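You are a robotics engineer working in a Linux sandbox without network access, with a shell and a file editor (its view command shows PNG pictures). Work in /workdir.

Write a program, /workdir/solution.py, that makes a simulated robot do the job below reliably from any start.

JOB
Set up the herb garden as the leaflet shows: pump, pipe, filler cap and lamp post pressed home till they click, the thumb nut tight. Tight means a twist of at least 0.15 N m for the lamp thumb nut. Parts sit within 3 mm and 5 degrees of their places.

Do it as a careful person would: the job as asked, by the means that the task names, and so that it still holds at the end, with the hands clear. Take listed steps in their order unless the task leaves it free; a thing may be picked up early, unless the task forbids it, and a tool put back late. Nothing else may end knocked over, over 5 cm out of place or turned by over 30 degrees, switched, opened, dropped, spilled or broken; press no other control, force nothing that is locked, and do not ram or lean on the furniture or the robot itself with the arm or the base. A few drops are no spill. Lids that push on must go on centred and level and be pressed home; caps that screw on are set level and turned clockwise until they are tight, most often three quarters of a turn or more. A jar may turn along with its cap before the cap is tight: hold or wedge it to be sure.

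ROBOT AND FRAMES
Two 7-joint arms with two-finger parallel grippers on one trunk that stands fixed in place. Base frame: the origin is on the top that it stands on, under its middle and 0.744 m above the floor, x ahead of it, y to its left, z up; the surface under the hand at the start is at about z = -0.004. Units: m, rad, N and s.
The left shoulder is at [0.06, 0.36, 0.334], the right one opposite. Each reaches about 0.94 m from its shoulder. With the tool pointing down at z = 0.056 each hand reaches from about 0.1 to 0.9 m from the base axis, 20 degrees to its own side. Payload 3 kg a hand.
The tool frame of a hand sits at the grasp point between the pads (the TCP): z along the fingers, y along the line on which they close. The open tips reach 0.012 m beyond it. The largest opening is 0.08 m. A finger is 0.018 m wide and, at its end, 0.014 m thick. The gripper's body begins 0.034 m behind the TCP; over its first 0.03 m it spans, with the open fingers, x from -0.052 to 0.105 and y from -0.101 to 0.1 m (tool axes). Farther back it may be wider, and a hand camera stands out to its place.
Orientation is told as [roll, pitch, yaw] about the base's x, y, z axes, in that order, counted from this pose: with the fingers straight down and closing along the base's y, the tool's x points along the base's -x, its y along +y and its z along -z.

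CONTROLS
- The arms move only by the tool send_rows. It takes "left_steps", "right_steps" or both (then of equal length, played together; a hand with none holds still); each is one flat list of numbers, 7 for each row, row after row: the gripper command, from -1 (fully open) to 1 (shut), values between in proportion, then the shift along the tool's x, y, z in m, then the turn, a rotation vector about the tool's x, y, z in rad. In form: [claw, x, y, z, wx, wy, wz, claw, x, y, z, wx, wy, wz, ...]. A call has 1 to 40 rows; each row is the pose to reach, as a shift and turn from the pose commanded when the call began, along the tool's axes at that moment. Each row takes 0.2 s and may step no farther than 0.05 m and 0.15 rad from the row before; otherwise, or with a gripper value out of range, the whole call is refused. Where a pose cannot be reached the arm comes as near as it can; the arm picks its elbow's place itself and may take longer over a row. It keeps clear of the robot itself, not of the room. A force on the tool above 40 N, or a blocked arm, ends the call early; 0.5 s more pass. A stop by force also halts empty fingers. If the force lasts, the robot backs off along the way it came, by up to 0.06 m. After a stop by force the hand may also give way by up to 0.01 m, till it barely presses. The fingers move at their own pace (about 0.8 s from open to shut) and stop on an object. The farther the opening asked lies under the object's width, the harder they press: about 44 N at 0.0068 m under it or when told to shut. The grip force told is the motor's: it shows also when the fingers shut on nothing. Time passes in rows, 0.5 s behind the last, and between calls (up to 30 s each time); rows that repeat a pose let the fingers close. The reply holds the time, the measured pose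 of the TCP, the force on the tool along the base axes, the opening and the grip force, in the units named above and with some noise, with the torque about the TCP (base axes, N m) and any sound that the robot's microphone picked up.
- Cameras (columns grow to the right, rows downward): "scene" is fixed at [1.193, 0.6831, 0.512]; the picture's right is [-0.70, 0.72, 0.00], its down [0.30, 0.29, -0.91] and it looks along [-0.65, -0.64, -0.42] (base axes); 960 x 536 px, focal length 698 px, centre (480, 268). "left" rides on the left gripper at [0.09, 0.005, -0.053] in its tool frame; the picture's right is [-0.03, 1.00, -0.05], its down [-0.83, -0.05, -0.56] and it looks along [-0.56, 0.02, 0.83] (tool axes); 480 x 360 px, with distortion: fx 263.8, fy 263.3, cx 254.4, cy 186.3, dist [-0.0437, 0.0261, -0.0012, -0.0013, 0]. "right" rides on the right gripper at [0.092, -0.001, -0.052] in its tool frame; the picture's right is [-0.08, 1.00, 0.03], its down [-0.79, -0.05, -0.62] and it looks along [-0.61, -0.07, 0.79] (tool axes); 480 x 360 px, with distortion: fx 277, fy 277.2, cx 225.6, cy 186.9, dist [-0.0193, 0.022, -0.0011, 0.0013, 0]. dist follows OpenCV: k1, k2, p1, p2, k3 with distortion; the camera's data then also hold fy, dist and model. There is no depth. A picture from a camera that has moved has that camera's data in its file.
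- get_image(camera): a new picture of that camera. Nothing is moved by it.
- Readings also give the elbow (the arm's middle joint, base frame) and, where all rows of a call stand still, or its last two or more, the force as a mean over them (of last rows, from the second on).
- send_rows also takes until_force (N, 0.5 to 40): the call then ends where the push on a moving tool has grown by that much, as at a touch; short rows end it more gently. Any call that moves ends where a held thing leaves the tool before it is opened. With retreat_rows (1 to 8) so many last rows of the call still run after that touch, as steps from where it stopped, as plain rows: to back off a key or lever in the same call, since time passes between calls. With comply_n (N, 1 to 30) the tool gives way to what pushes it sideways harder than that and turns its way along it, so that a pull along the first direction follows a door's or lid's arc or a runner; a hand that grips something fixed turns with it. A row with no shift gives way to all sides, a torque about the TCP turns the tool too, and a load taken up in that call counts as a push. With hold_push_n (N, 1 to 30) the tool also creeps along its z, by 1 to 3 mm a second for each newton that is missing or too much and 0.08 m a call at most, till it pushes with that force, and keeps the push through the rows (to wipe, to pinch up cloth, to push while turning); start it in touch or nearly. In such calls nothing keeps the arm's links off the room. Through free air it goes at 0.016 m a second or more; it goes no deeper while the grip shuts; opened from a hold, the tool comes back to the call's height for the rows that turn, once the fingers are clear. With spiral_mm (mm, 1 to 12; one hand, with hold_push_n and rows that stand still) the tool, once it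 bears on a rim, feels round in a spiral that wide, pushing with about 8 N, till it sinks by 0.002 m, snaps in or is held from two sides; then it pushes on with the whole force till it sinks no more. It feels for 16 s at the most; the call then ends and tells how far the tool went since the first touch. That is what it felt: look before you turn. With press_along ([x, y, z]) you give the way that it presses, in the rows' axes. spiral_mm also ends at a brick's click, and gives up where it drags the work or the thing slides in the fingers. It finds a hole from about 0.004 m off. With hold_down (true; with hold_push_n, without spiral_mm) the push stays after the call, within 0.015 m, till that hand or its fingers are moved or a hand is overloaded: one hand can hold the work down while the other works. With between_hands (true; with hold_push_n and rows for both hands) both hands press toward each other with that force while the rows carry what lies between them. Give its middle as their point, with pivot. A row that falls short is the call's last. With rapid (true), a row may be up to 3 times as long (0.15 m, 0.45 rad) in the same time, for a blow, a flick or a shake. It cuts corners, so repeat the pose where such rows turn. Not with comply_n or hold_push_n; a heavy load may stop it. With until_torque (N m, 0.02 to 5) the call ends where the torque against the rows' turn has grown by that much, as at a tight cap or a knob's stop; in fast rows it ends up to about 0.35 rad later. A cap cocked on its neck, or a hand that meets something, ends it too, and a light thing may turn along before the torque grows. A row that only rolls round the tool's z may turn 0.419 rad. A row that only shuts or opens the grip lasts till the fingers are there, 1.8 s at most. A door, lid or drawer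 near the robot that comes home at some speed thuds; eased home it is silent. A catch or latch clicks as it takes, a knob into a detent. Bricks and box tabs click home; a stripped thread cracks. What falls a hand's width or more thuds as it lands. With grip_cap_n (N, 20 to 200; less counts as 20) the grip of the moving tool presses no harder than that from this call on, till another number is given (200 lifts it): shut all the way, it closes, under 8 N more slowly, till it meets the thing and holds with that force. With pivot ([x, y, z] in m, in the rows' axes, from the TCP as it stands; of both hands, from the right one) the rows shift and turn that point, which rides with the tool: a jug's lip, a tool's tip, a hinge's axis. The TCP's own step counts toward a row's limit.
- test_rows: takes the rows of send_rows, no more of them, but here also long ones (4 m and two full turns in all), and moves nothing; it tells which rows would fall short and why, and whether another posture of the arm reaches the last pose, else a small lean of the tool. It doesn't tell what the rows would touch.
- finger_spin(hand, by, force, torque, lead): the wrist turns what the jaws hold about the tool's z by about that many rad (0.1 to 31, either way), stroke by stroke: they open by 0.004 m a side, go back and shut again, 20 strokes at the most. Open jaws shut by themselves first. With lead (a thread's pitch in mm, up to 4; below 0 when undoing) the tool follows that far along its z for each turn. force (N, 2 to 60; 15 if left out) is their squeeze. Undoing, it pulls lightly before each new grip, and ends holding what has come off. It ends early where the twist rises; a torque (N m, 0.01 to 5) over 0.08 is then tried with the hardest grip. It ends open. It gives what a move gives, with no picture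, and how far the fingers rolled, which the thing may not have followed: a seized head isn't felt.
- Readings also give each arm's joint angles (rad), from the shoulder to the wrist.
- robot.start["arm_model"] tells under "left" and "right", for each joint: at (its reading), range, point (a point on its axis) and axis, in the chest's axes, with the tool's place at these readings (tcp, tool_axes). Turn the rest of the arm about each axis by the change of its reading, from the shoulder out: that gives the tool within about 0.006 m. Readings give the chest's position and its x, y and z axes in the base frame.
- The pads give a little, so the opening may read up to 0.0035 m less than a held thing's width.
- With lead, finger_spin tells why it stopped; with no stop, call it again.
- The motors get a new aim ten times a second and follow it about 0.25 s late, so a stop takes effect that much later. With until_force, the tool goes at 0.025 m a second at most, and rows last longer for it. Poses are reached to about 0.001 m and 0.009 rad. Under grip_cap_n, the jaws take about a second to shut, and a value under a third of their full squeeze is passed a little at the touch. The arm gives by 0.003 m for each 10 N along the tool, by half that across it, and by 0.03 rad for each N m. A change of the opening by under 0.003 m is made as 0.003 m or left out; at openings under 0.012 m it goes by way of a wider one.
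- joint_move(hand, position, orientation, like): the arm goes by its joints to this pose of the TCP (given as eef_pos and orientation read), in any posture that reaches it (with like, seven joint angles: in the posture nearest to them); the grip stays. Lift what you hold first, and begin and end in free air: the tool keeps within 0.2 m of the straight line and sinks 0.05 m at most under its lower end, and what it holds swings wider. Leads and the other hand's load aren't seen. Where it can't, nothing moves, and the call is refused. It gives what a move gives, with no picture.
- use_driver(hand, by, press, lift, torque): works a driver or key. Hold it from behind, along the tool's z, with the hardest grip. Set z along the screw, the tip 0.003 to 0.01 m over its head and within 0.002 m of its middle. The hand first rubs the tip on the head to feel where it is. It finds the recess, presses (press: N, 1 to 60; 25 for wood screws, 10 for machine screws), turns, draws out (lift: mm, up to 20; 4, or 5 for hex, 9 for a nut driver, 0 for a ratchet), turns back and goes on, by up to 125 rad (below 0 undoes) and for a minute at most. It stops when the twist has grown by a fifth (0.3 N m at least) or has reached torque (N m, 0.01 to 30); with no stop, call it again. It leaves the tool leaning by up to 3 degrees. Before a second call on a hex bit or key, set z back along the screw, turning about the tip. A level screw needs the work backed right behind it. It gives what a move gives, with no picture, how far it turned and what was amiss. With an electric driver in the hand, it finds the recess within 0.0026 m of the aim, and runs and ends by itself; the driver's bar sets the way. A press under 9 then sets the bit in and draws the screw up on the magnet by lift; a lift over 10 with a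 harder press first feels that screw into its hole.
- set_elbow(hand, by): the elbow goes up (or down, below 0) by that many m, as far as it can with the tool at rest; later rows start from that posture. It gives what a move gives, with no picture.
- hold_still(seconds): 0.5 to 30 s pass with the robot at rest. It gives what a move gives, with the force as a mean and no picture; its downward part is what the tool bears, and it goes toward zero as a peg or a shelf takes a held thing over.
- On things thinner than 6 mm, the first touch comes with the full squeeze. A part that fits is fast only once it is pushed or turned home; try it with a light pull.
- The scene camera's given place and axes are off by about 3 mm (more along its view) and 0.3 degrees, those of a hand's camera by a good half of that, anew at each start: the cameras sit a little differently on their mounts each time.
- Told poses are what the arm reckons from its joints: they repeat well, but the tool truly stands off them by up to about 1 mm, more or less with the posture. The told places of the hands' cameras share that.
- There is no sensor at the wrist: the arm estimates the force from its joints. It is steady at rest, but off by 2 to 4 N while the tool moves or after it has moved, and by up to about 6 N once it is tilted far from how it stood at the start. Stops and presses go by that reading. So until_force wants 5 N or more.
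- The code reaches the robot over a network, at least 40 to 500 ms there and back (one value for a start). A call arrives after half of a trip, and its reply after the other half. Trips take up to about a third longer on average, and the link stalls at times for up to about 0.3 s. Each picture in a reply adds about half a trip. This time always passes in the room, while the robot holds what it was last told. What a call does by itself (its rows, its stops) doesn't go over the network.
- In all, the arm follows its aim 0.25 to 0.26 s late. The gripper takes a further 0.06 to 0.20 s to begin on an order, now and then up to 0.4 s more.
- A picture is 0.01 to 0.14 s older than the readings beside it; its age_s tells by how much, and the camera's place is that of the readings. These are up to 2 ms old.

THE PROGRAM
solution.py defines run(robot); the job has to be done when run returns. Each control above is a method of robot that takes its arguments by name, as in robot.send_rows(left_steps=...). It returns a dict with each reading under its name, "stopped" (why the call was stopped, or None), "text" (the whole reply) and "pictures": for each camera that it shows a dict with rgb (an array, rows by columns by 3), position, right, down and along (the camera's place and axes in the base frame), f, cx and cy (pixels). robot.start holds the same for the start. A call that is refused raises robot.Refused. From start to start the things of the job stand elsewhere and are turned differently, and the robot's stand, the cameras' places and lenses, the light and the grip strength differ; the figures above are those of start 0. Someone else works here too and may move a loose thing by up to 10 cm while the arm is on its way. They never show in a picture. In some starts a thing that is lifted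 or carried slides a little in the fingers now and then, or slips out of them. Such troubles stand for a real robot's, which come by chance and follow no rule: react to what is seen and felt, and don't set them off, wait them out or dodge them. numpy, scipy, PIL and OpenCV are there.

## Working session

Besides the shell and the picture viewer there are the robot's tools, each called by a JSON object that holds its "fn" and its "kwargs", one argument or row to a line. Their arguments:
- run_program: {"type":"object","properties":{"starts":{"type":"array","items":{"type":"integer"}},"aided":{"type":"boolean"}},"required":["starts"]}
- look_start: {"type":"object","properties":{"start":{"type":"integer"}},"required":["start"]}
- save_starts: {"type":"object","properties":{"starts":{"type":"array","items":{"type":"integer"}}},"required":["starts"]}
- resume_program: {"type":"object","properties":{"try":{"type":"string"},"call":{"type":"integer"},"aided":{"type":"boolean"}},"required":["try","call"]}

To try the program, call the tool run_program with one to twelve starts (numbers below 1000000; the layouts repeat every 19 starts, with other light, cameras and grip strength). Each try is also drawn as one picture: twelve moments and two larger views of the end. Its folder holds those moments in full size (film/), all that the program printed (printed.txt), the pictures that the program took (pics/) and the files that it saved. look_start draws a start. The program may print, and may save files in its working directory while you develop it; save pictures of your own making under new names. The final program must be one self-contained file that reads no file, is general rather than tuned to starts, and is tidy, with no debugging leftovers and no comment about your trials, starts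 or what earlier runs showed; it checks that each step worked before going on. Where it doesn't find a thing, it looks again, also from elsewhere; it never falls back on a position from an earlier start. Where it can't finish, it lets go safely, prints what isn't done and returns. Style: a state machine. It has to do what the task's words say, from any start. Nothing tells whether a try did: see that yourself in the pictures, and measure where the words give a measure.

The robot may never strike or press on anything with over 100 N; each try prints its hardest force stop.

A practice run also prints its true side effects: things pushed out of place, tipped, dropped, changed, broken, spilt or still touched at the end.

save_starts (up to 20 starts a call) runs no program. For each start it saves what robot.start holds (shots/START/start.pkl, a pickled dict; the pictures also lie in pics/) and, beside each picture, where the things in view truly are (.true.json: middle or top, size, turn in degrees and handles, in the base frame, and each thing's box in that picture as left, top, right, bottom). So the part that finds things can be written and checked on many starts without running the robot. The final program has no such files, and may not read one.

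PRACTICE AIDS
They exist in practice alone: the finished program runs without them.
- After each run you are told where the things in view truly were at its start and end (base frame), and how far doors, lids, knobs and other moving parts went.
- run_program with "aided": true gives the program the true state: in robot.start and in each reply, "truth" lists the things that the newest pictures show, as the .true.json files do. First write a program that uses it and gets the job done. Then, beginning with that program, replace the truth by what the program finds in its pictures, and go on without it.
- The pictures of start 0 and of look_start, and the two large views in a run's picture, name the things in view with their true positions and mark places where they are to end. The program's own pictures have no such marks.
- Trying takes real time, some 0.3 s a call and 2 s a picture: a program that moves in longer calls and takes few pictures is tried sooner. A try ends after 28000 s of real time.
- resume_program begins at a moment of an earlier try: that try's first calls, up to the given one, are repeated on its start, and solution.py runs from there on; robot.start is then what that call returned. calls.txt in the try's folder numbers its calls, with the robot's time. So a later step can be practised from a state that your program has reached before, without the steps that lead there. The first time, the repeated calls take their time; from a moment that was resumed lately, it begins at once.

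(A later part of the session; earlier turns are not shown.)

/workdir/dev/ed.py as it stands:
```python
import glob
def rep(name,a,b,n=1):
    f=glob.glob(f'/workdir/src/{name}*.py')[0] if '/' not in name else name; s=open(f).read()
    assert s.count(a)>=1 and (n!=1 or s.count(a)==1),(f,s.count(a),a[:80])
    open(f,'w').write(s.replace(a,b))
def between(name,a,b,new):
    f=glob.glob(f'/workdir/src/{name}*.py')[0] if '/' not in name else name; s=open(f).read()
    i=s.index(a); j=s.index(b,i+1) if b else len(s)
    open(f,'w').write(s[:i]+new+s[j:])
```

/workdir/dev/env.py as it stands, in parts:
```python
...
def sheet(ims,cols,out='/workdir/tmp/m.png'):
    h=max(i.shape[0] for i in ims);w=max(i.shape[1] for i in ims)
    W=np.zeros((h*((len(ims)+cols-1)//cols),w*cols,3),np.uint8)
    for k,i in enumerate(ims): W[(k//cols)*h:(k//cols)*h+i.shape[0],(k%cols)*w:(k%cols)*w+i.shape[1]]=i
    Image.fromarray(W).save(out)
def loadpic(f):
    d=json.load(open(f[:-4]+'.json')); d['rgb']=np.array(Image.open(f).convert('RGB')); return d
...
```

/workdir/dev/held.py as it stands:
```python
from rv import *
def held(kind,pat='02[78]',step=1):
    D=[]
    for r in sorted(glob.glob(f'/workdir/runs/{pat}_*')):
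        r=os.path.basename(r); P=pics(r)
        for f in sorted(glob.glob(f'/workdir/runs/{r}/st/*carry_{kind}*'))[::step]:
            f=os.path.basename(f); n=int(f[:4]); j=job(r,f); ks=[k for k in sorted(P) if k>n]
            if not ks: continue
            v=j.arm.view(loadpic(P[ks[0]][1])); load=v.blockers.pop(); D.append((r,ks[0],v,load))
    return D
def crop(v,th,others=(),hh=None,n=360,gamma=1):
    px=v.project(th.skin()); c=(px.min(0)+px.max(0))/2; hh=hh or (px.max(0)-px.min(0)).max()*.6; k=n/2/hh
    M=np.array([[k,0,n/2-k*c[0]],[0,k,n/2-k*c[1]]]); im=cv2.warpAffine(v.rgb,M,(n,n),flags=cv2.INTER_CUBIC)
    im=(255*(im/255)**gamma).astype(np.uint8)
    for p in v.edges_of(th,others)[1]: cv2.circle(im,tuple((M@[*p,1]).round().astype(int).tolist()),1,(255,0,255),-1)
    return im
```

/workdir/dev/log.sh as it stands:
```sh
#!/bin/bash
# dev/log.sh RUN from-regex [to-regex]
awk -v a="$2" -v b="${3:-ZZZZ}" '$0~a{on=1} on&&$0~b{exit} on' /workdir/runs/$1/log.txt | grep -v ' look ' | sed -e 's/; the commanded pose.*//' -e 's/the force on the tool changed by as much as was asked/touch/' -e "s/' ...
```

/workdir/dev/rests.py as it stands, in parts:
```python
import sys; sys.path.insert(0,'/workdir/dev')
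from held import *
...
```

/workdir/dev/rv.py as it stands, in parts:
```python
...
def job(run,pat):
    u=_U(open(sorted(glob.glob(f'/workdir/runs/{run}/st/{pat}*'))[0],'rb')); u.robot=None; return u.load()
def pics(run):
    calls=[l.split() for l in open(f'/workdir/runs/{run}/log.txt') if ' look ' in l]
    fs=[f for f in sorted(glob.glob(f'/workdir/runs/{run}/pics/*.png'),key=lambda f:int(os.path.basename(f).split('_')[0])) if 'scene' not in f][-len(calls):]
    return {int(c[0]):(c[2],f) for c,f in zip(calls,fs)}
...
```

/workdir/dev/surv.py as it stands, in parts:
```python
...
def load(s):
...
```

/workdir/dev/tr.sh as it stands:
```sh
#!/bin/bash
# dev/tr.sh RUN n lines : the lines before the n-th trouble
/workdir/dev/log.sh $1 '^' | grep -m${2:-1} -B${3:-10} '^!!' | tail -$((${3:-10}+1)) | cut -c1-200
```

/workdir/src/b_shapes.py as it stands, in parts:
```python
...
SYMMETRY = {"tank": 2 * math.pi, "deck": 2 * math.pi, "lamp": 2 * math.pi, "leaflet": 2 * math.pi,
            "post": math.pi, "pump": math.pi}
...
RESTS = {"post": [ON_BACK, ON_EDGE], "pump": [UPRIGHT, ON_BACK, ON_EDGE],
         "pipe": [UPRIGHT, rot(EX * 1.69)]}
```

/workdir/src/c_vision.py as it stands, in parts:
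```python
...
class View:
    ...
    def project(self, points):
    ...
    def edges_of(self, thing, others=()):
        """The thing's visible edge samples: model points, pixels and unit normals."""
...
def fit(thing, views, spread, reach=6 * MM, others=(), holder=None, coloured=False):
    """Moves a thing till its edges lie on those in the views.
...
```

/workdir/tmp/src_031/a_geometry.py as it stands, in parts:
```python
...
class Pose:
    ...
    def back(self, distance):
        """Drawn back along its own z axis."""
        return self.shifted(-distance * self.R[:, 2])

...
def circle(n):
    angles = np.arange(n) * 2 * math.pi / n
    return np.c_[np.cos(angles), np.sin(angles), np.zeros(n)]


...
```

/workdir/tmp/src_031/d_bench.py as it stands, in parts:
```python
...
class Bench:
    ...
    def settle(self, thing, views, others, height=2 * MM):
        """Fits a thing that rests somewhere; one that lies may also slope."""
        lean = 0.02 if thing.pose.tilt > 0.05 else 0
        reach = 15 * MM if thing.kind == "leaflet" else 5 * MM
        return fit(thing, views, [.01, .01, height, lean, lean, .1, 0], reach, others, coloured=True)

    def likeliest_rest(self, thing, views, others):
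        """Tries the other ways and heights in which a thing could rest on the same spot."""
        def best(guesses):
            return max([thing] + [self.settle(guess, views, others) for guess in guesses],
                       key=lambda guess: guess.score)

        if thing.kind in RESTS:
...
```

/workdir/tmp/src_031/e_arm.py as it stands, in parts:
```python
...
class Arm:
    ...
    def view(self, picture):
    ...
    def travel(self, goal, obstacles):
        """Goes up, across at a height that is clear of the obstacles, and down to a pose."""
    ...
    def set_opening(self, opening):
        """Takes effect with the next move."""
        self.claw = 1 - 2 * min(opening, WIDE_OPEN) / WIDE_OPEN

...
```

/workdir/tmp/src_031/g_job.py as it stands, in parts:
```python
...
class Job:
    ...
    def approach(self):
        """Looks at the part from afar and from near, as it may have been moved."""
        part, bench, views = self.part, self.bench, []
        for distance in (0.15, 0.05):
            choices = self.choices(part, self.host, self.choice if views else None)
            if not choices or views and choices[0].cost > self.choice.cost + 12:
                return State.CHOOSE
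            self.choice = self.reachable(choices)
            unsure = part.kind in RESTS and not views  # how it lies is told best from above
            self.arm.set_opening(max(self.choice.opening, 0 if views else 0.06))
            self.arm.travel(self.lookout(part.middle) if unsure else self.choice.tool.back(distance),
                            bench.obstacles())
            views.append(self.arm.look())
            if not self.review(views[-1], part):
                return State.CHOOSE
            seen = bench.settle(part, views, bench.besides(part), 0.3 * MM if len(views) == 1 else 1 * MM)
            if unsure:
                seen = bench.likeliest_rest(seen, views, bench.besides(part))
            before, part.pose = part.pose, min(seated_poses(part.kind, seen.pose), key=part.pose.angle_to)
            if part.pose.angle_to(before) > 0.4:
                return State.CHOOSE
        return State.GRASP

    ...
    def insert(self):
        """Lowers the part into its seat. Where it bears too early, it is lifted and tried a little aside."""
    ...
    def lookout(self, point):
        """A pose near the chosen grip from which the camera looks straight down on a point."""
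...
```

View /workdir/tmp/m.png

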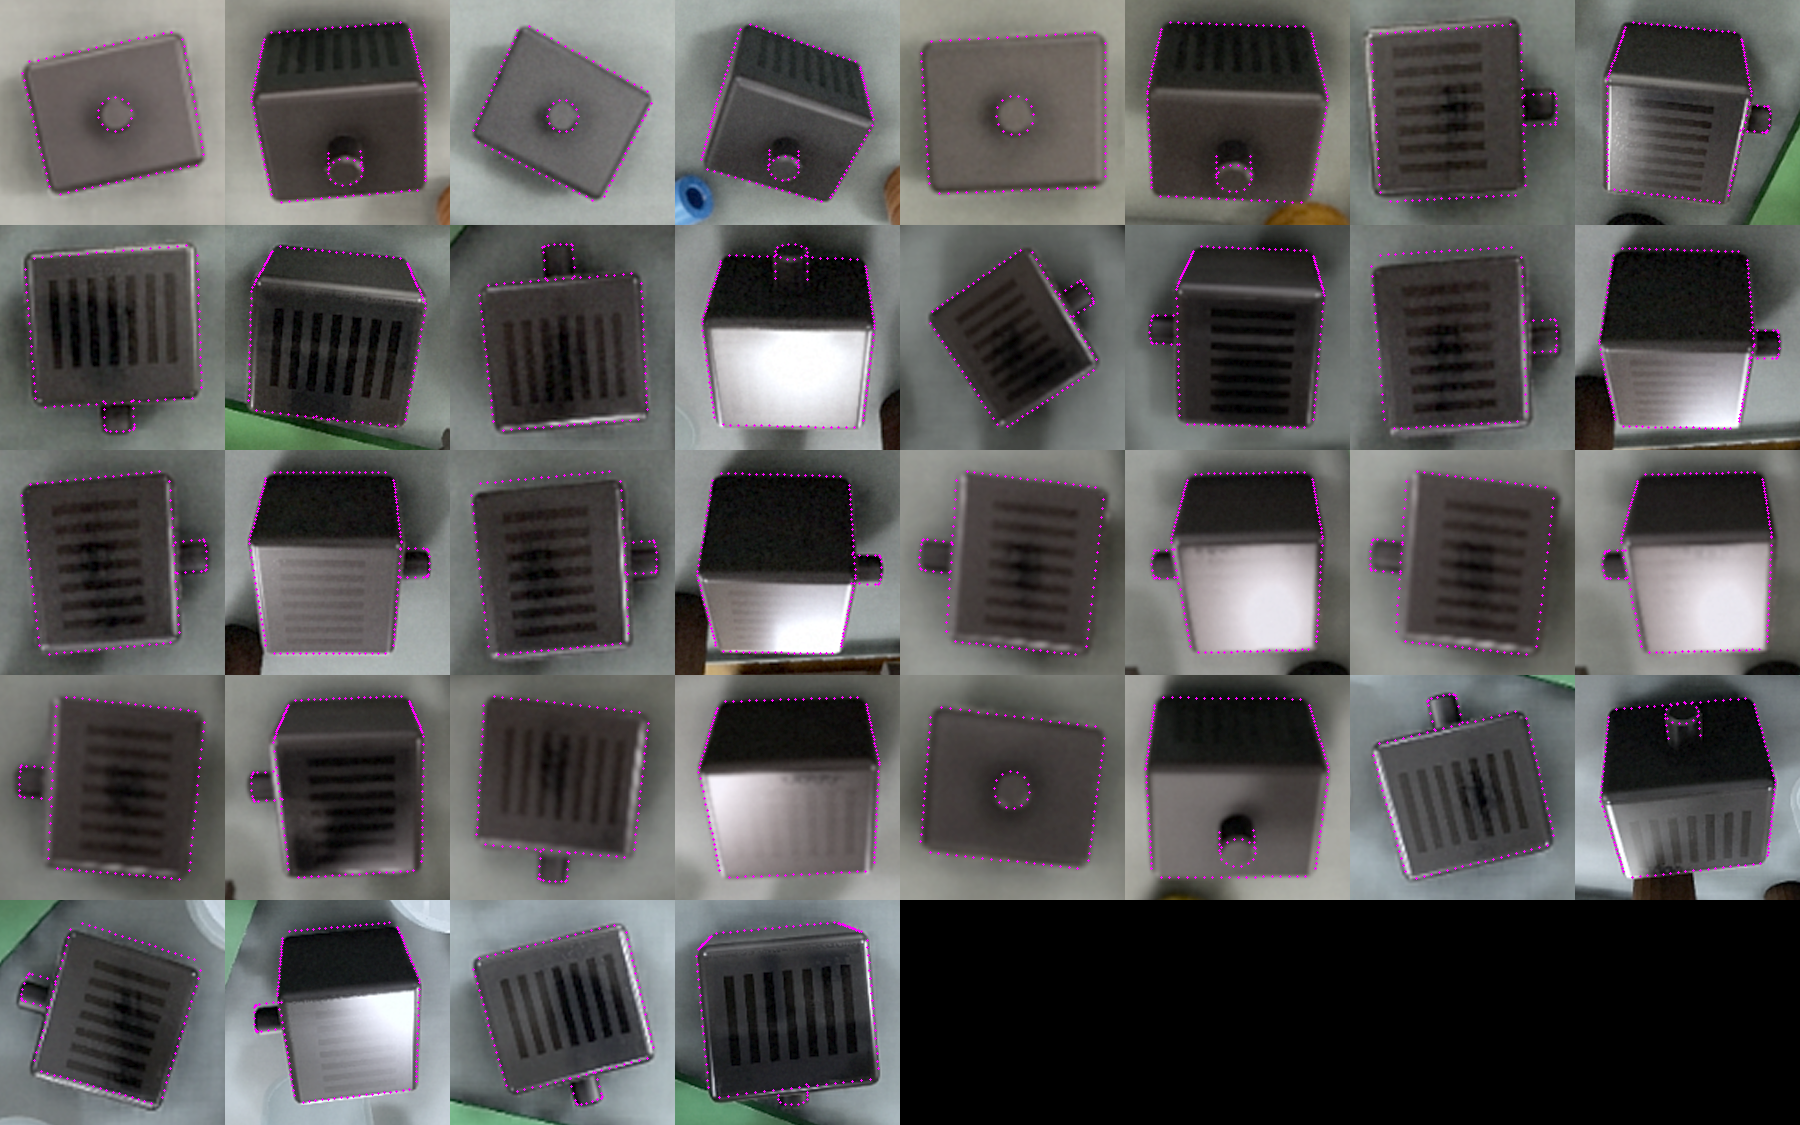

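```bash
cd /workdir && cat > tmp/p.py <<'E'
import sys; sys.path.insert(0,'/workdir/dev')
from ed import *
rep('d','''        def best(guesses):
            return max([thing] + [self.settle(guess, views, others) for guess in guesses],
                       key=lambda guess: guess.score)
''','''        def merit(guess):
            on_narrow_side = guess.kind in SYMMETRY and abs(guess.pose.R[2, 0]) > 0.7
            return guess.score + 0.03 * (guess is thing) - 0.05 * on_narrow_side

        def best(guesses):
            return max([thing] + [self.settle(guess, views, others) for guess in guesses], key=merit)
''')
rep('g','''            unsure = part.kind in RESTS and not views  # how it lies is told best from above
            self.arm.set_opening(max(self.choice.opening, 0 if views else 0.06))
            self.arm.travel(self.lookout(part.middle) if unsure else self.choice.tool.back(distance),
''','''            from_above = part.kind in RESTS and not views  # which way it lies is told best from there
            self.arm.set_opening(max(self.choice.opening, 0 if views else 0.06))
            self.arm.travel(self.lookout(part.middle) if from_above else self.choice.tool.back(distance),
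''')
rep('g','''            if unsure:
''','''            if part.kind in RESTS and not from_above:
''')
E
dev/py tmp/p.py; dev/py dev/rests.py post 031 2; dev/py dev/rests.py pipe 031 2;  dev/tr.sh 031_start52 2 9; dev/tr.sh 031_start61 1 9; dev/log.sh 031_start67 '^CARRY post' '^CHOOSE lamp' | cut -c1-150 | awk 'NR<32 || (NR>82 && NR<90) || NR>104'
```

```text
start21 [402, 405] was 0.86 | r0y0 0.87 f4 | r1y0 0.56 f3 | r0y1 0.56 f5
start22 [414, 417] was 0.84 | r0y0 0.87 f4 | r0y1 0.57 f5 | r1y0 0.49 f6
start24 [499, 502] was 0.84 | r0y0 0.84 f4 | r0y1 0.56 f5 | r1y1 0.47 f4
start52 [517, 520] was 0.80 | r0y0 0.82 f3 | r0y1 0.53 f4 | r1y0 0.40 f9
start61 [463, 466] was 0.80 | r0y0 0.81 f6 | r0y1 0.61 f7 | r1y0 0.60 f6
start67 [563, 566] was 0.80 | r0y0 0.89 f6 | r0y1 0.55 f6 | r1y0 0.44 f6
start21 [50, 53] was 0.73 | r1y0 0.74 f4 | r1y1 0.23 f7 | r0y0 0.19 f3
start22 [50, 53] was 0.70 | r1y0 0.79 f5 | r1y1 0.26 f8 | r0y0 0.15 f4
start24 [49, 52] was 0.66 | r1y0 0.69 f4 | r1y1 0.24 f5 | r0y0 0.16 f4
start24 [69, 72] was 0.65 | r1y0 0.64 f4 | r1y1 0.16 f7 | r0y0 0.12 f2
start52 [105, 108] was 0.68 | r1y0 0.77 f5 | r1y1 0.29 f5 | r0y0 0.19 f4
start52 [121, 124] was 0.76 | r1y0 0.76 f5 | r1y1 0.28 f7 | r0y0 0.15 f4
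start61 [50, 53] was 0.66 | r1y0 0.66 f0 | r1y1 0.30 f5 | r0y0 0.09 f4
start61 [86, 89] was 0.68 | r1y0 0.70 f1 | r1y1 0.36 f5 | r0y0 0.11 f3
start61 [102, 105] was 0.70 | r1y0 0.70 f5 | r1y1 0.21 f6 | r0y0 0.13 f5
start67 [179, 182] was 0.70 | r1y0 0.76 f5 | r1y1 0.28 f6 | r0y0 0.16 f3
  320 t527 L n2  p(556.5,37.8,101.9) F(0,-1,1) w48.2 g0
  321 t528 L n4  p(556.4,38.3,152.0) F(0,0,1) w48.2 g0.1
    fit check plug s0.63 d(-0.1,-0.6,0) a(0,0,0) -> p(556.3,37.1,40.3)
CHOOSE plug call 322 t528 wall823
APPROACH plug call 322 t528 wall823
  323 t533 L n15  p(439.3,580.2,310.9) F(-2,-1,1) w48.2 g0
  325 t536 R n11  p(454.1,-213.4,220.1) F(-1,1,-0) w59.9 g0.1
    fit settle plug s0.41 d(0.8,1.6,0) a(0,0,0) -> p(455.3,-212.8,7.9)
  328 t539 R n7  p(451.9,-224.6,120.6) F(-0,1,-0) w40.7 g0
!! TROUBLE the plug is gone
APPROACH pipe call 46 t108 wall206
  49 t114 L n13  p(769.8,218.7,131.5) F(-1,-2,0) w59.6 g0
    fit settle pipe s0.69 d(1.4,0.1,0) a(0,0,-1.0) -> p(771.5,301.1,4.2) tilt96.6
  52 t119 L n10  p(764.6,275.0,56.5) F(0,-2,-0) w56.6 g0
    fit settle pipe s0.66 d(0,-0.1,-0.9) a(0.5,-0.1,-0.4) -> p(771.6,300.9,3.9) tilt97.4
GRASP pipe call 53 t119 wall215
    choice left cost20.0 set_aside w43.3 open57 gc3.0 tool(766.5,280.0,6.4) polar(-0.11,0.71,0.01,0.13,-0.02,0.66)
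  54 t121 L n3  p(765.2,276.3,40.5) F(0,-1,0) w56.6 g0
  55 t124 L n9 {uf: 6} p(766.1,279.9,11.8) F(0,-0,0) w56.6 g0 >> stopped in row 9: touch
!! TROUBLE the fingers met something above the pipe
CARRY post call 583 t975 wall1524
  584 t978 R n12  p(373.5,-66.7,368.9) F(0,1,0) w15.0 g42
    fit load post s0.55 d(0,0,-0.2) a(0,0,0) -> p(373.4,-67.0,182.3) tilt0.2
    fit host tank s0.70 d(2.2,-0.2,0) a(0,0,0.2) -> p(454.1,-41.3,-1.8)
    fit host tank s0.70 d(2.2,-0.2,0) a(0,0,0.2) -> p(454.1,-41.3,-1.8)
    fit host socket s0.56 d(0,0.1,0) a(0,0,0) -> p(375.6,-67.1,81.8)
    fit host socket s0.56 d(0,0.1,0) a(0,0,0) -> p(375.6,-67.1,81.8)
  586 t981 R n5  p(375.5,-66.9,283.5) F(-1,-0,-0) w15.0 g42
    fit load post s0.62 d(0,0,-0.1) a(0,0,0) -> p(374.9,-67.0,97.1) tilt0.1
    fit host tank s0.74 d(-0.1,0.1,0) a(0,0,0) -> p(454.0,-41.2,-1.8)
    fit host tank s0.74 d(-0.1,0.1,0) a(0,0,0) -> p(454.0,-41.2,-1.8)
    fit host socket s0.60 d(1.0,0.4,0) a(0,0,0) -> p(376.4,-66.6,81.8)
    fit host socket s0.60 d(1.0,0.4,0) a(0,0,0) -> p(376.4,-66.6,81.8)
INSERT post call 587 t981 wall1533
    seated(376.6,-66.5,231.9) polar(0.75,0.43,0.23,0.00,0.00,-1.21) seat(376.4,-66.6,45.2)
  588 t982 R n3  p(376.7,-66.9,273.6) F(-2,0,-0) w15.0 g42
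  589 t984 R n8 {uf: 6} p(376.6,-66.5,269.6) F(-2,1,0) w15.0 g42 >> stopped in row 6: touch
  590 t986 R n5 {uf: 8} p(376.5,-66.6,269.6) F(-2,-1,1) w15.0 g42 >> stopped in row 4: touch
  591 t988 R n5 {uf: 11} p(376.4,-66.1,269.6) F(-1,1,1) w15.0 g42 >> stopped in row 5: touch
  592 t989 R n3  p(375.7,-67.2,272.6) F(-2,0,0) w15.0 g42
  593 t990 R n3  p(377.8,-66.3,273.0) F(-1,-0,-0) w15.0 g42
  594 t992 R n7 {uf: 6} p(378.1,-66.0,269.9) F(-0,0,2) w15.0 g42 >> stopped in row 5: touch
  595 t993 R n5 {uf: 8} p(378.5,-65.6,269.9) F(-1,-0,0) w15.0 g42 >> stopped in row 4: touch
  596 t995 R n3  p(378.2,-66.0,273.1) F(0,-0,-2) w15.0 g42
  597 t996 R n3  p(377.7,-65.4,272.4) F(-1,1,-0) w15.0 g42
  598 t998 R n7 {uf: 6} p(377.2,-64.9,269.8) F(-0,2,2) w15.0 g42 >> stopped in row 5: touch
  599 t999 R n5 {uf: 8} p(377.1,-64.9,269.8) F(-0,1,2) w15.0 g42 >> stopped in row 4: touch
  600 t1001 R n3  p(376.8,-64.9,272.9) F(-1,1,-1) w15.0 g42
  601 t1002 R n3  p(376.2,-65.8,272.4) F(-1,1,-1) w15.0 g42
  602 t1004 R n7 {uf: 6} p(376.7,-65.6,269.9) F(-0,-1,2) w15.0 g42 >> stopped in row 5: touch
  603 t1005 R n5 {uf: 8} p(376.1,-64.8,269.6) F(-2,0,1) w15.0 g42 >> stopped in row 4: touch
  653 t1077 L n2  p(440.5,579.7,309.2) F(1,-1,3) w51.7 g0.2
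  654 t1078 Rjoint_move n0  p(379.0,-67.7,269.7) F(-1,-0,2) w15.0 g42
  655 t1080 R n4  p(378.6,-67.7,340.2) F(-1,0,-2) w15.0 g42
SURVEY post call 655 t1080 wall1814
  656 t1083 R n15  p(440.5,-580.0,309.5) F(-3,-1,1) w15.0 g42
  657 t1086 L n7  p(450.8,419.8,309.9) F(0,0,4) w79.6 g0.1
  659 t1088 L n5  p(680.3,419.6,309.6) F(-0,-1,3) w79.6 g0.1
    fit host tank s0.69 d(0.5,-0.5,0) a(0,0,0) -> p(454.5,-41.7,-1.8)
    fit host socket s0.52 d(-0.6,-0.3,0) a(0,0,0) -> p(376.3,-67.5,81.8)
    fit host socket s0.52 d(-0.6,-0.3,0) a(0,0,0) -> p(376.3,-67.5,81.8)
  680 t1114 R n5  p(375.0,-68.4,284.8) F(-1,0,2) w15.0 g42
    fit load post s0.74 d(0,0,0) a(0,0,0) -> p(375.8,-68.3,97.2) tilt0.2
    fit host tank s0.71 d(-0.3,0.4,0) a(0,0,0) -> p(454.2,-41.3,-1.8)
    fit host tank s0.71 d(-0.3,0.4,0) a(0,0,0) -> p(454.2,-41.3,-1.8)
    fit host socket s0.57 d(0.7,0.3,0) a(0,0,0) -> p(376.7,-66.7,81.8)
    fit host socket s0.57 d(0.7,0.3,0) a(0,0,0) -> p(376.7,-66.7,81.8)
INSERT post call 681 t1114 wall1865
    seated(375.2,-67.1,233.3) polar(0.75,0.43,0.23,0.00,0.00,-1.22) seat(376.7,-66.7,45.2)
  682 t1116 R n3  p(375.1,-67.5,274.4) F(-1,1,0) w15.0 g42
  683 t1118 R n8 {uf: 6} p(375.6,-66.9,269.4) F(-1,0,2) w15.0 g42 >> stopped in row 8: touch
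  684 t1120 R n4 {uf: 8} p(376.0,-66.8,269.5) F(-1,1,2) w15.0 g42 >> stopped in row 4: touch
  685 t1121 R n4 {uf: 11} p(375.4,-66.6,269.4) F(-1,-1,11) w15.0 g42
  686 t1122 R n10 {uf: 11} p(375.4,-67.0,269.3) F(-0,-0,2) w15.0 g42 >> stopped in row 3: touch
  687 t1124 R n3  p(374.4,-67.8,271.8) F(-1,1,-2) w15.0 g42
  688 t1125 R n3  p(376.3,-67.0,273.3) F(-2,1,-1) w15.0 g42
  689 t1127 R n6 {uf: 6} p(376.4,-66.6,269.6) F(-1,-2,1) w15.0 g42 >> stopped in row 5: touch
  690 t1128 R n4 {uf: 8} p(376.5,-66.7,269.6) F(0,-1,3) w15.0 g42 >> stopped in row 4: touch
  691 t1130 R n3  p(376.6,-67.0,271.8) F(-1,-1,-1) w15.0 g42
  692 t1131 R n3  p(376.4,-65.3,273.1) F(-2,-0,-1) w15.0 g42
  693 t1133 R n7 {uf: 6} p(376.0,-65.9,269.5) F(-1,0,1) w15.0 g42 >> stopped in row 6: touch
  694 t1134 R n4 {uf: 8} p(376.3,-65.7,269.5) F(-1,1,-0) w15.0 g42 >> stopped in row 4: touch
  695 t1136 R n3  p(375.1,-65.2,272.3) F(-0,1,-3) w15.0 g42
  696 t1137 R n3  p(374.7,-66.2,273.0) F(-2,1,-1) w15.0 g42
  697 t1139 R n6 {uf: 6} p(374.8,-65.9,269.6) F(-1,0,1) w15.0 g42 >> stopped in row 5: touch
  698 t1140 R n4 {uf: 8} p(374.6,-66.0,269.6) F(-1,0,2) w15.0 g42 >> stopped in row 4: touch
  699 t1141 R n3  p(374.4,-66.5,272.5) F(-1,-1,-0) w15.0 g42
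  700 t1143 R n3  p(374.5,-66.5,272.2) F(-1,1,-1) w15.0 g43
  701 t1145 R n6 {uf: 6} p(373.8,-67.4,266.6) F(-1,-0,2) w15.0 g42 >> stopped in row 6: touch
  702 t1146 R n2 {uf: 8} p(374.0,-67.0,266.6) F(-3,-1,6) w15.0 g42
  703 t1148 R n8 {uf: 8} p(374.3,-67.0,240.5) F(-2,-0,1) w15.0 g43
  704 t1151 R n9 {uf: 8} p(374.6,-66.6,233.6) F(-1,-1,2) w15.0 g42 >> stopped in row 9: touch
PRESS post call 704 t1151 wall1972
  705 t1153 R n21 {uf: 22} p(372.2,-66.6,231.9) F(-7,-2,1) w15.0 g43 >> heard: snap stopped in row 9: touch
CHECK post call 705 t1153 wall1984
  706 t1155 R n2  p(372.0,-66.8,231.9) F(-2,-0,-1) w22.0 g0
  707 t1156 R n4  p(374.7,-67.2,282.2) F(0,0,-1) w22.0 g0
    fit check post s0.72 d(-1.3,-1.0,0) a(0.1,-0.7,-0.1) -> p(373.6,-67.1,45.2) tilt0.7
```

```bash
cd /workdir && dev/log.sh 031_start67 '^INSERT post' '^RECOVER' | grep 'uf: 8' | sed 's/.*p(\([^)]*\)).*/\1/' | tr '\n' ' '; cat > tmp/t.py <<'E'
import sys; sys.path.insert(0,'/workdir/dev')
from held import *
ims=[]
def zoom(v,c,things,hh=35,n=450):
    k=n/2/hh; M=np.array([[k,0,n/2-k*c[0]],[0,k,n/2-k*c[1]]]); im=cv2.warpAffine(v.rgb,M,(n,n),flags=cv2.INTER_CUBIC)
    for th,col in things:
        for p in v.edges_of(th,[])[1]: cv2.circle(im,tuple((M@[*p,1]).round().astype(int).tolist()),2,col,-1)
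    return im
for r in sorted(glob.glob('/workdir/runs/031_*'))+sorted(glob.glob('/workdir/runs/029_*')):
  r=os.path.basename(r); P=pics(r)
  for f in sorted(glob.glob(f'/workdir/runs/{r}/st/*insert_post*')):
    f=os.path.basename(f); j=job(r,f); n=max(k for k in P if k<=int(f[:4])); v=j.arm.view(loadpic(P[n][1])); load=v.blockers.pop()
    ims.append(zoom(v,v.project(load.pose.p),[(load,(255,0,255)),(j.host,(0,255,0))])); cv2.putText(ims[-1],r,(5,20),0,.7,(255,0,0),2)
    s=fit(load,[v],[.0001,.0002,.0003,.005,.01,.001,0],.003,holder=v.tool)
    print(r,n,j.arm.side,j.arm.mount_error*1e3,(s.pose.p-load.pose.p)*1e3,round(s.score,2),'toolx',v.tool.R[:2,0])
sheet(ims,4)
E
dev/py tmp/t.py; for r in runs/031_* runs/029_*; do dev/log.sh $(basename $r) '^INSERT post' '^CHOOSE lamp' | grep -E 'seated|snap|check post' | tail -3 | sed -e 's/polar([^)]*)//' -e 's/ F(.*//' | tr '\n' ' ' | tr -s ' '; echo $r; done | grep seated
```

```text
376.5,-66.6,269.6 378.5,-65.6,269.9 377.1,-64.9,269.8 376.1,-64.8,269.6 375.8,-67.0,269.7 376.4,-67.6,269.7 377.5,-66.9,269.9 379.0,-65.8,269.9 378.7,-65.1,269.6 377.0,-64.2,269.7 375.6,-63.9,269.6 375.2,-65.9,269.7 374.5,-67.1,269.6 375.8,-68.8,269.7 377.1,-68.6,269.6 379.1,-67.7,269.7 031_start21 425 right [ 1.34 -0.   -0.6 ] [ 4.03 -0.31  0.16] 0.71 toolx [-1.    0.05]
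031_start22 437 right [ 0.53  0.06 -3.06] [-0.7  -0.22  0.01] 0.8 toolx [-0.99 -0.17]
031_start24 522 right [-0.23 -0.16 -0.8 ] [ 2.53  1.75 -0.04] 0.76 toolx [-0.82 -0.57]
031_start52 542 right [ 0.12  0.83 -0.48] [ 0.78  0.47 -0.07] 0.81 toolx [ 0.99 -0.11]
031_start61 487 right [ 1.79 -0.8  -1.89] [-0.01 -0.26 -0.11] 0.79 toolx [ 0.96 -0.28]
031_start67 587 right [ 3.19  0.37 -0.66] [ 0.35 -0.12  0.01] 0.7 toolx [-0.95 -0.32]
031_start67 681 right [ 3.19  0.37 -0.66] [ 0.07 -0.12  0.  ] 0.76 toolx [-0.95 -0.31]
029_start36 476 right [-1.89  0.99  1.67] [1.48 0.05 0.02] 0.73 toolx [ 1.   -0.05]
029_start40 432 right [-2.6   1.53 -0.91] [ 2.74  1.08 -0.01] 0.75 toolx [-1.    0.05]
029_start50 453 right [-1.26  1.16  1.71] [-0.42 -0.14  0.03] 0.76 toolx [-1.    0.04]
 seated(430.0,-114.6,207.6) seat(430.1,-114.8,37.5) 439 t846 R n21 {uf: 22} p(431.4,-114.7,208.4) fit check post s0.66 d(-0.5,0.3,0) a(0.3,-0.4,-0.4) -> p(431.6,-114.1,37.6) tilt0.5 runs/031_start21
 seated(320.4,-34.1,215.4) seat(319.9,-34.6,39.1) 442 t694 R n21 {uf: 22} p(319.9,-34.6,217.0) fit check post s0.71 d(0.6,0.7,0) a(0.1,0.5,-0.3) -> p(319.1,-34.3,39.2) tilt0.5 runs/031_start22
 seated(362.1,-45.2,217.3) seat(362.4,-44.9,39.1) 527 t882 R n21 {uf: 22} p(362.2,-45.0,217.8) fit check post s0.62 d(0.1,-0.2,0) a(-0.3,-0.2,0.3) -> p(363.0,-45.4,39.2) tilt0.3 runs/031_start24
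 seated(437.3,-47.8,230.6) seat(437.2,-47.6,44.0) 547 t882 R n21 {uf: 22} p(438.0,-47.9,231.0) fit check post s0.67 d(-0.6,-0.6,0) a(0.2,-0.1,-0.1) -> p(437.4,-47.9,44.1) tilt0.2 runs/031_start52
 seated(336.3,-1.9,206.0) seat(336.0,-1.9,37.4) 492 t922 R n21 {uf: 22} p(335.7,-1.5,205.3) fit check post s0.58 d(0,0.2,0) a(0.1,0.1,-0.3) -> p(335.3,-1.2,37.4) tilt0.1 runs/031_start61
 seated(375.2,-67.1,233.3) seat(376.7,-66.7,45.2) 705 t1153 R n21 {uf: 22} p(372.2,-66.6,231.9) fit check post s0.72 d(-1.3,-1.0,0) a(0.1,-0.7,-0.1) -> p(373.6,-67.1,45.2) tilt0.7 runs/031_start67
 seated(406.1,0.1,236.2) seat(406.0,0.2,45.1) 481 t781 R n21 {uf: 22} p(406.4,-0.2,236.7) fit check post s0.66 d(-0.2,-0.6,0) a(-0.1,0.1,-0.1) -> p(405.7,-0.4,45.0) tilt0.1 runs/029_start36
 seated(429.6,-115.5,207.9) seat(429.5,-114.8,37.9) 439 t700 R n21 {uf: 22} p(430.3,-115.2,208.5) fit check post s0.70 d(0.4,0.2,0) a(0.1,0.1,-0.5) -> p(429.9,-114.7,37.9) tilt0.1 runs/029_start40
 seated(377.1,-131.4,222.6) seat(378.3,-131.4,40.3) 458 t717 R n21 {uf: 22} p(378.0,-131.4,222.6) fit check post s0.61 d(0.1,0.4,0) a(0.1,0.4,-0.1) -> p(378.4,-131.1,40.3) tilt0.4 runs/029_start50
```

View /workdir/tmp/m.png

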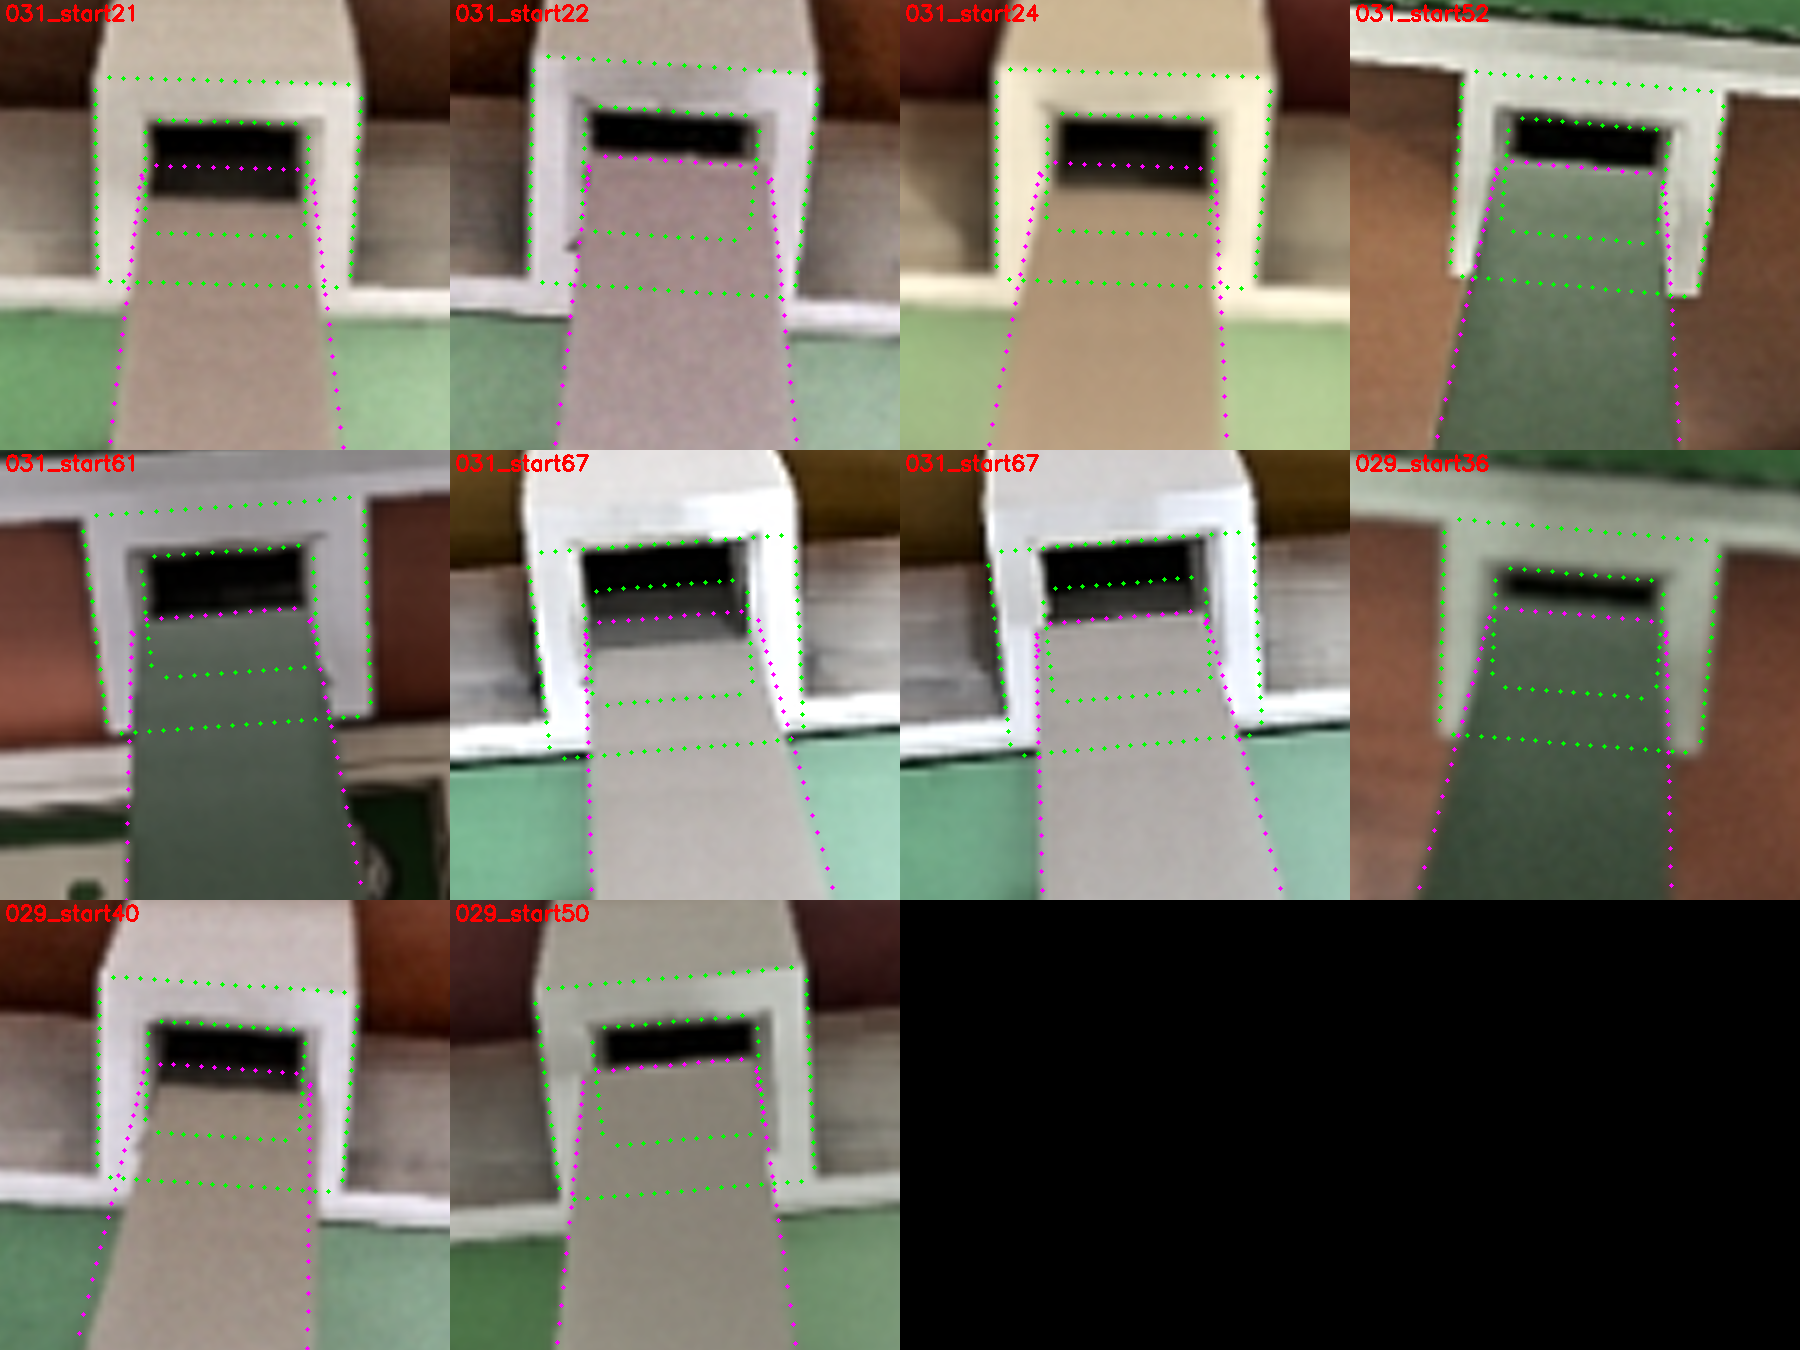

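```bash
cd /workdir && cat > dev/pecks.py <<'E'
import sys,glob,re,os
for d in sorted(glob.glob(f'/workdir/runs/{sys.argv[1]}_*')):
    out=[];cur=None
    for l in open(d+'/log.txt'):
        if re.match('[A-Z]',l):
            if cur and (cur[1]>1 or cur[2]>1): out.append(f'{cur[0]}@{cur[3]}:{cur[1]}p/{cur[2]}t')
            cur=[l.split()[1],0,0,l.split()[3]] if l.startswith('INSERT') else None
        elif cur:
            cur[1]+= bool(re.match(r'  \d+ t',l)) and 'until_force' not in l and (prev_uf or cur[1]==0); cur[2]+='as much as was asked' in l
        prev_uf='until_force' in l
    print(os.path.basename(d),*out)
E
python3 dev/pecks.py 031; cat > tmp/t.py <<'E'
import sys; sys.path.insert(0,'/workdir/dev')
from held import *
ims=[]
for r,pat in (('031_start67','0583_carry'),('031_start21','*carry_post'),('031_start67','*carry_pump'),('031_start22','*carry_deck')):
    P=pics(r); f=os.path.basename(sorted(glob.glob(f'/workdir/runs/{r}/st/{pat}*'))[0]); j=job(r,f); n=min(k for k in P if k>int(f[:4])); v=j.arm.view(loadpic(P[n][1]))
    ims.append(cv2.resize(v.rgb,None,fx=1.9,fy=1.9,interpolation=cv2.INTER_CUBIC))
sheet(ims,2)
E
dev/py tmp/t.py
```

```text
031_start21 post@425:3p/6t
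031_start22 nut@481:1p/3t
031_start24 deck@114:1p/3t
031_start52 cap@478:1p/3t
031_start54
031_start56
031_start61
031_start67 deck@224:5p/10t cap@530:1p/2t post@587:16p/33t post@681:5p/11t
```

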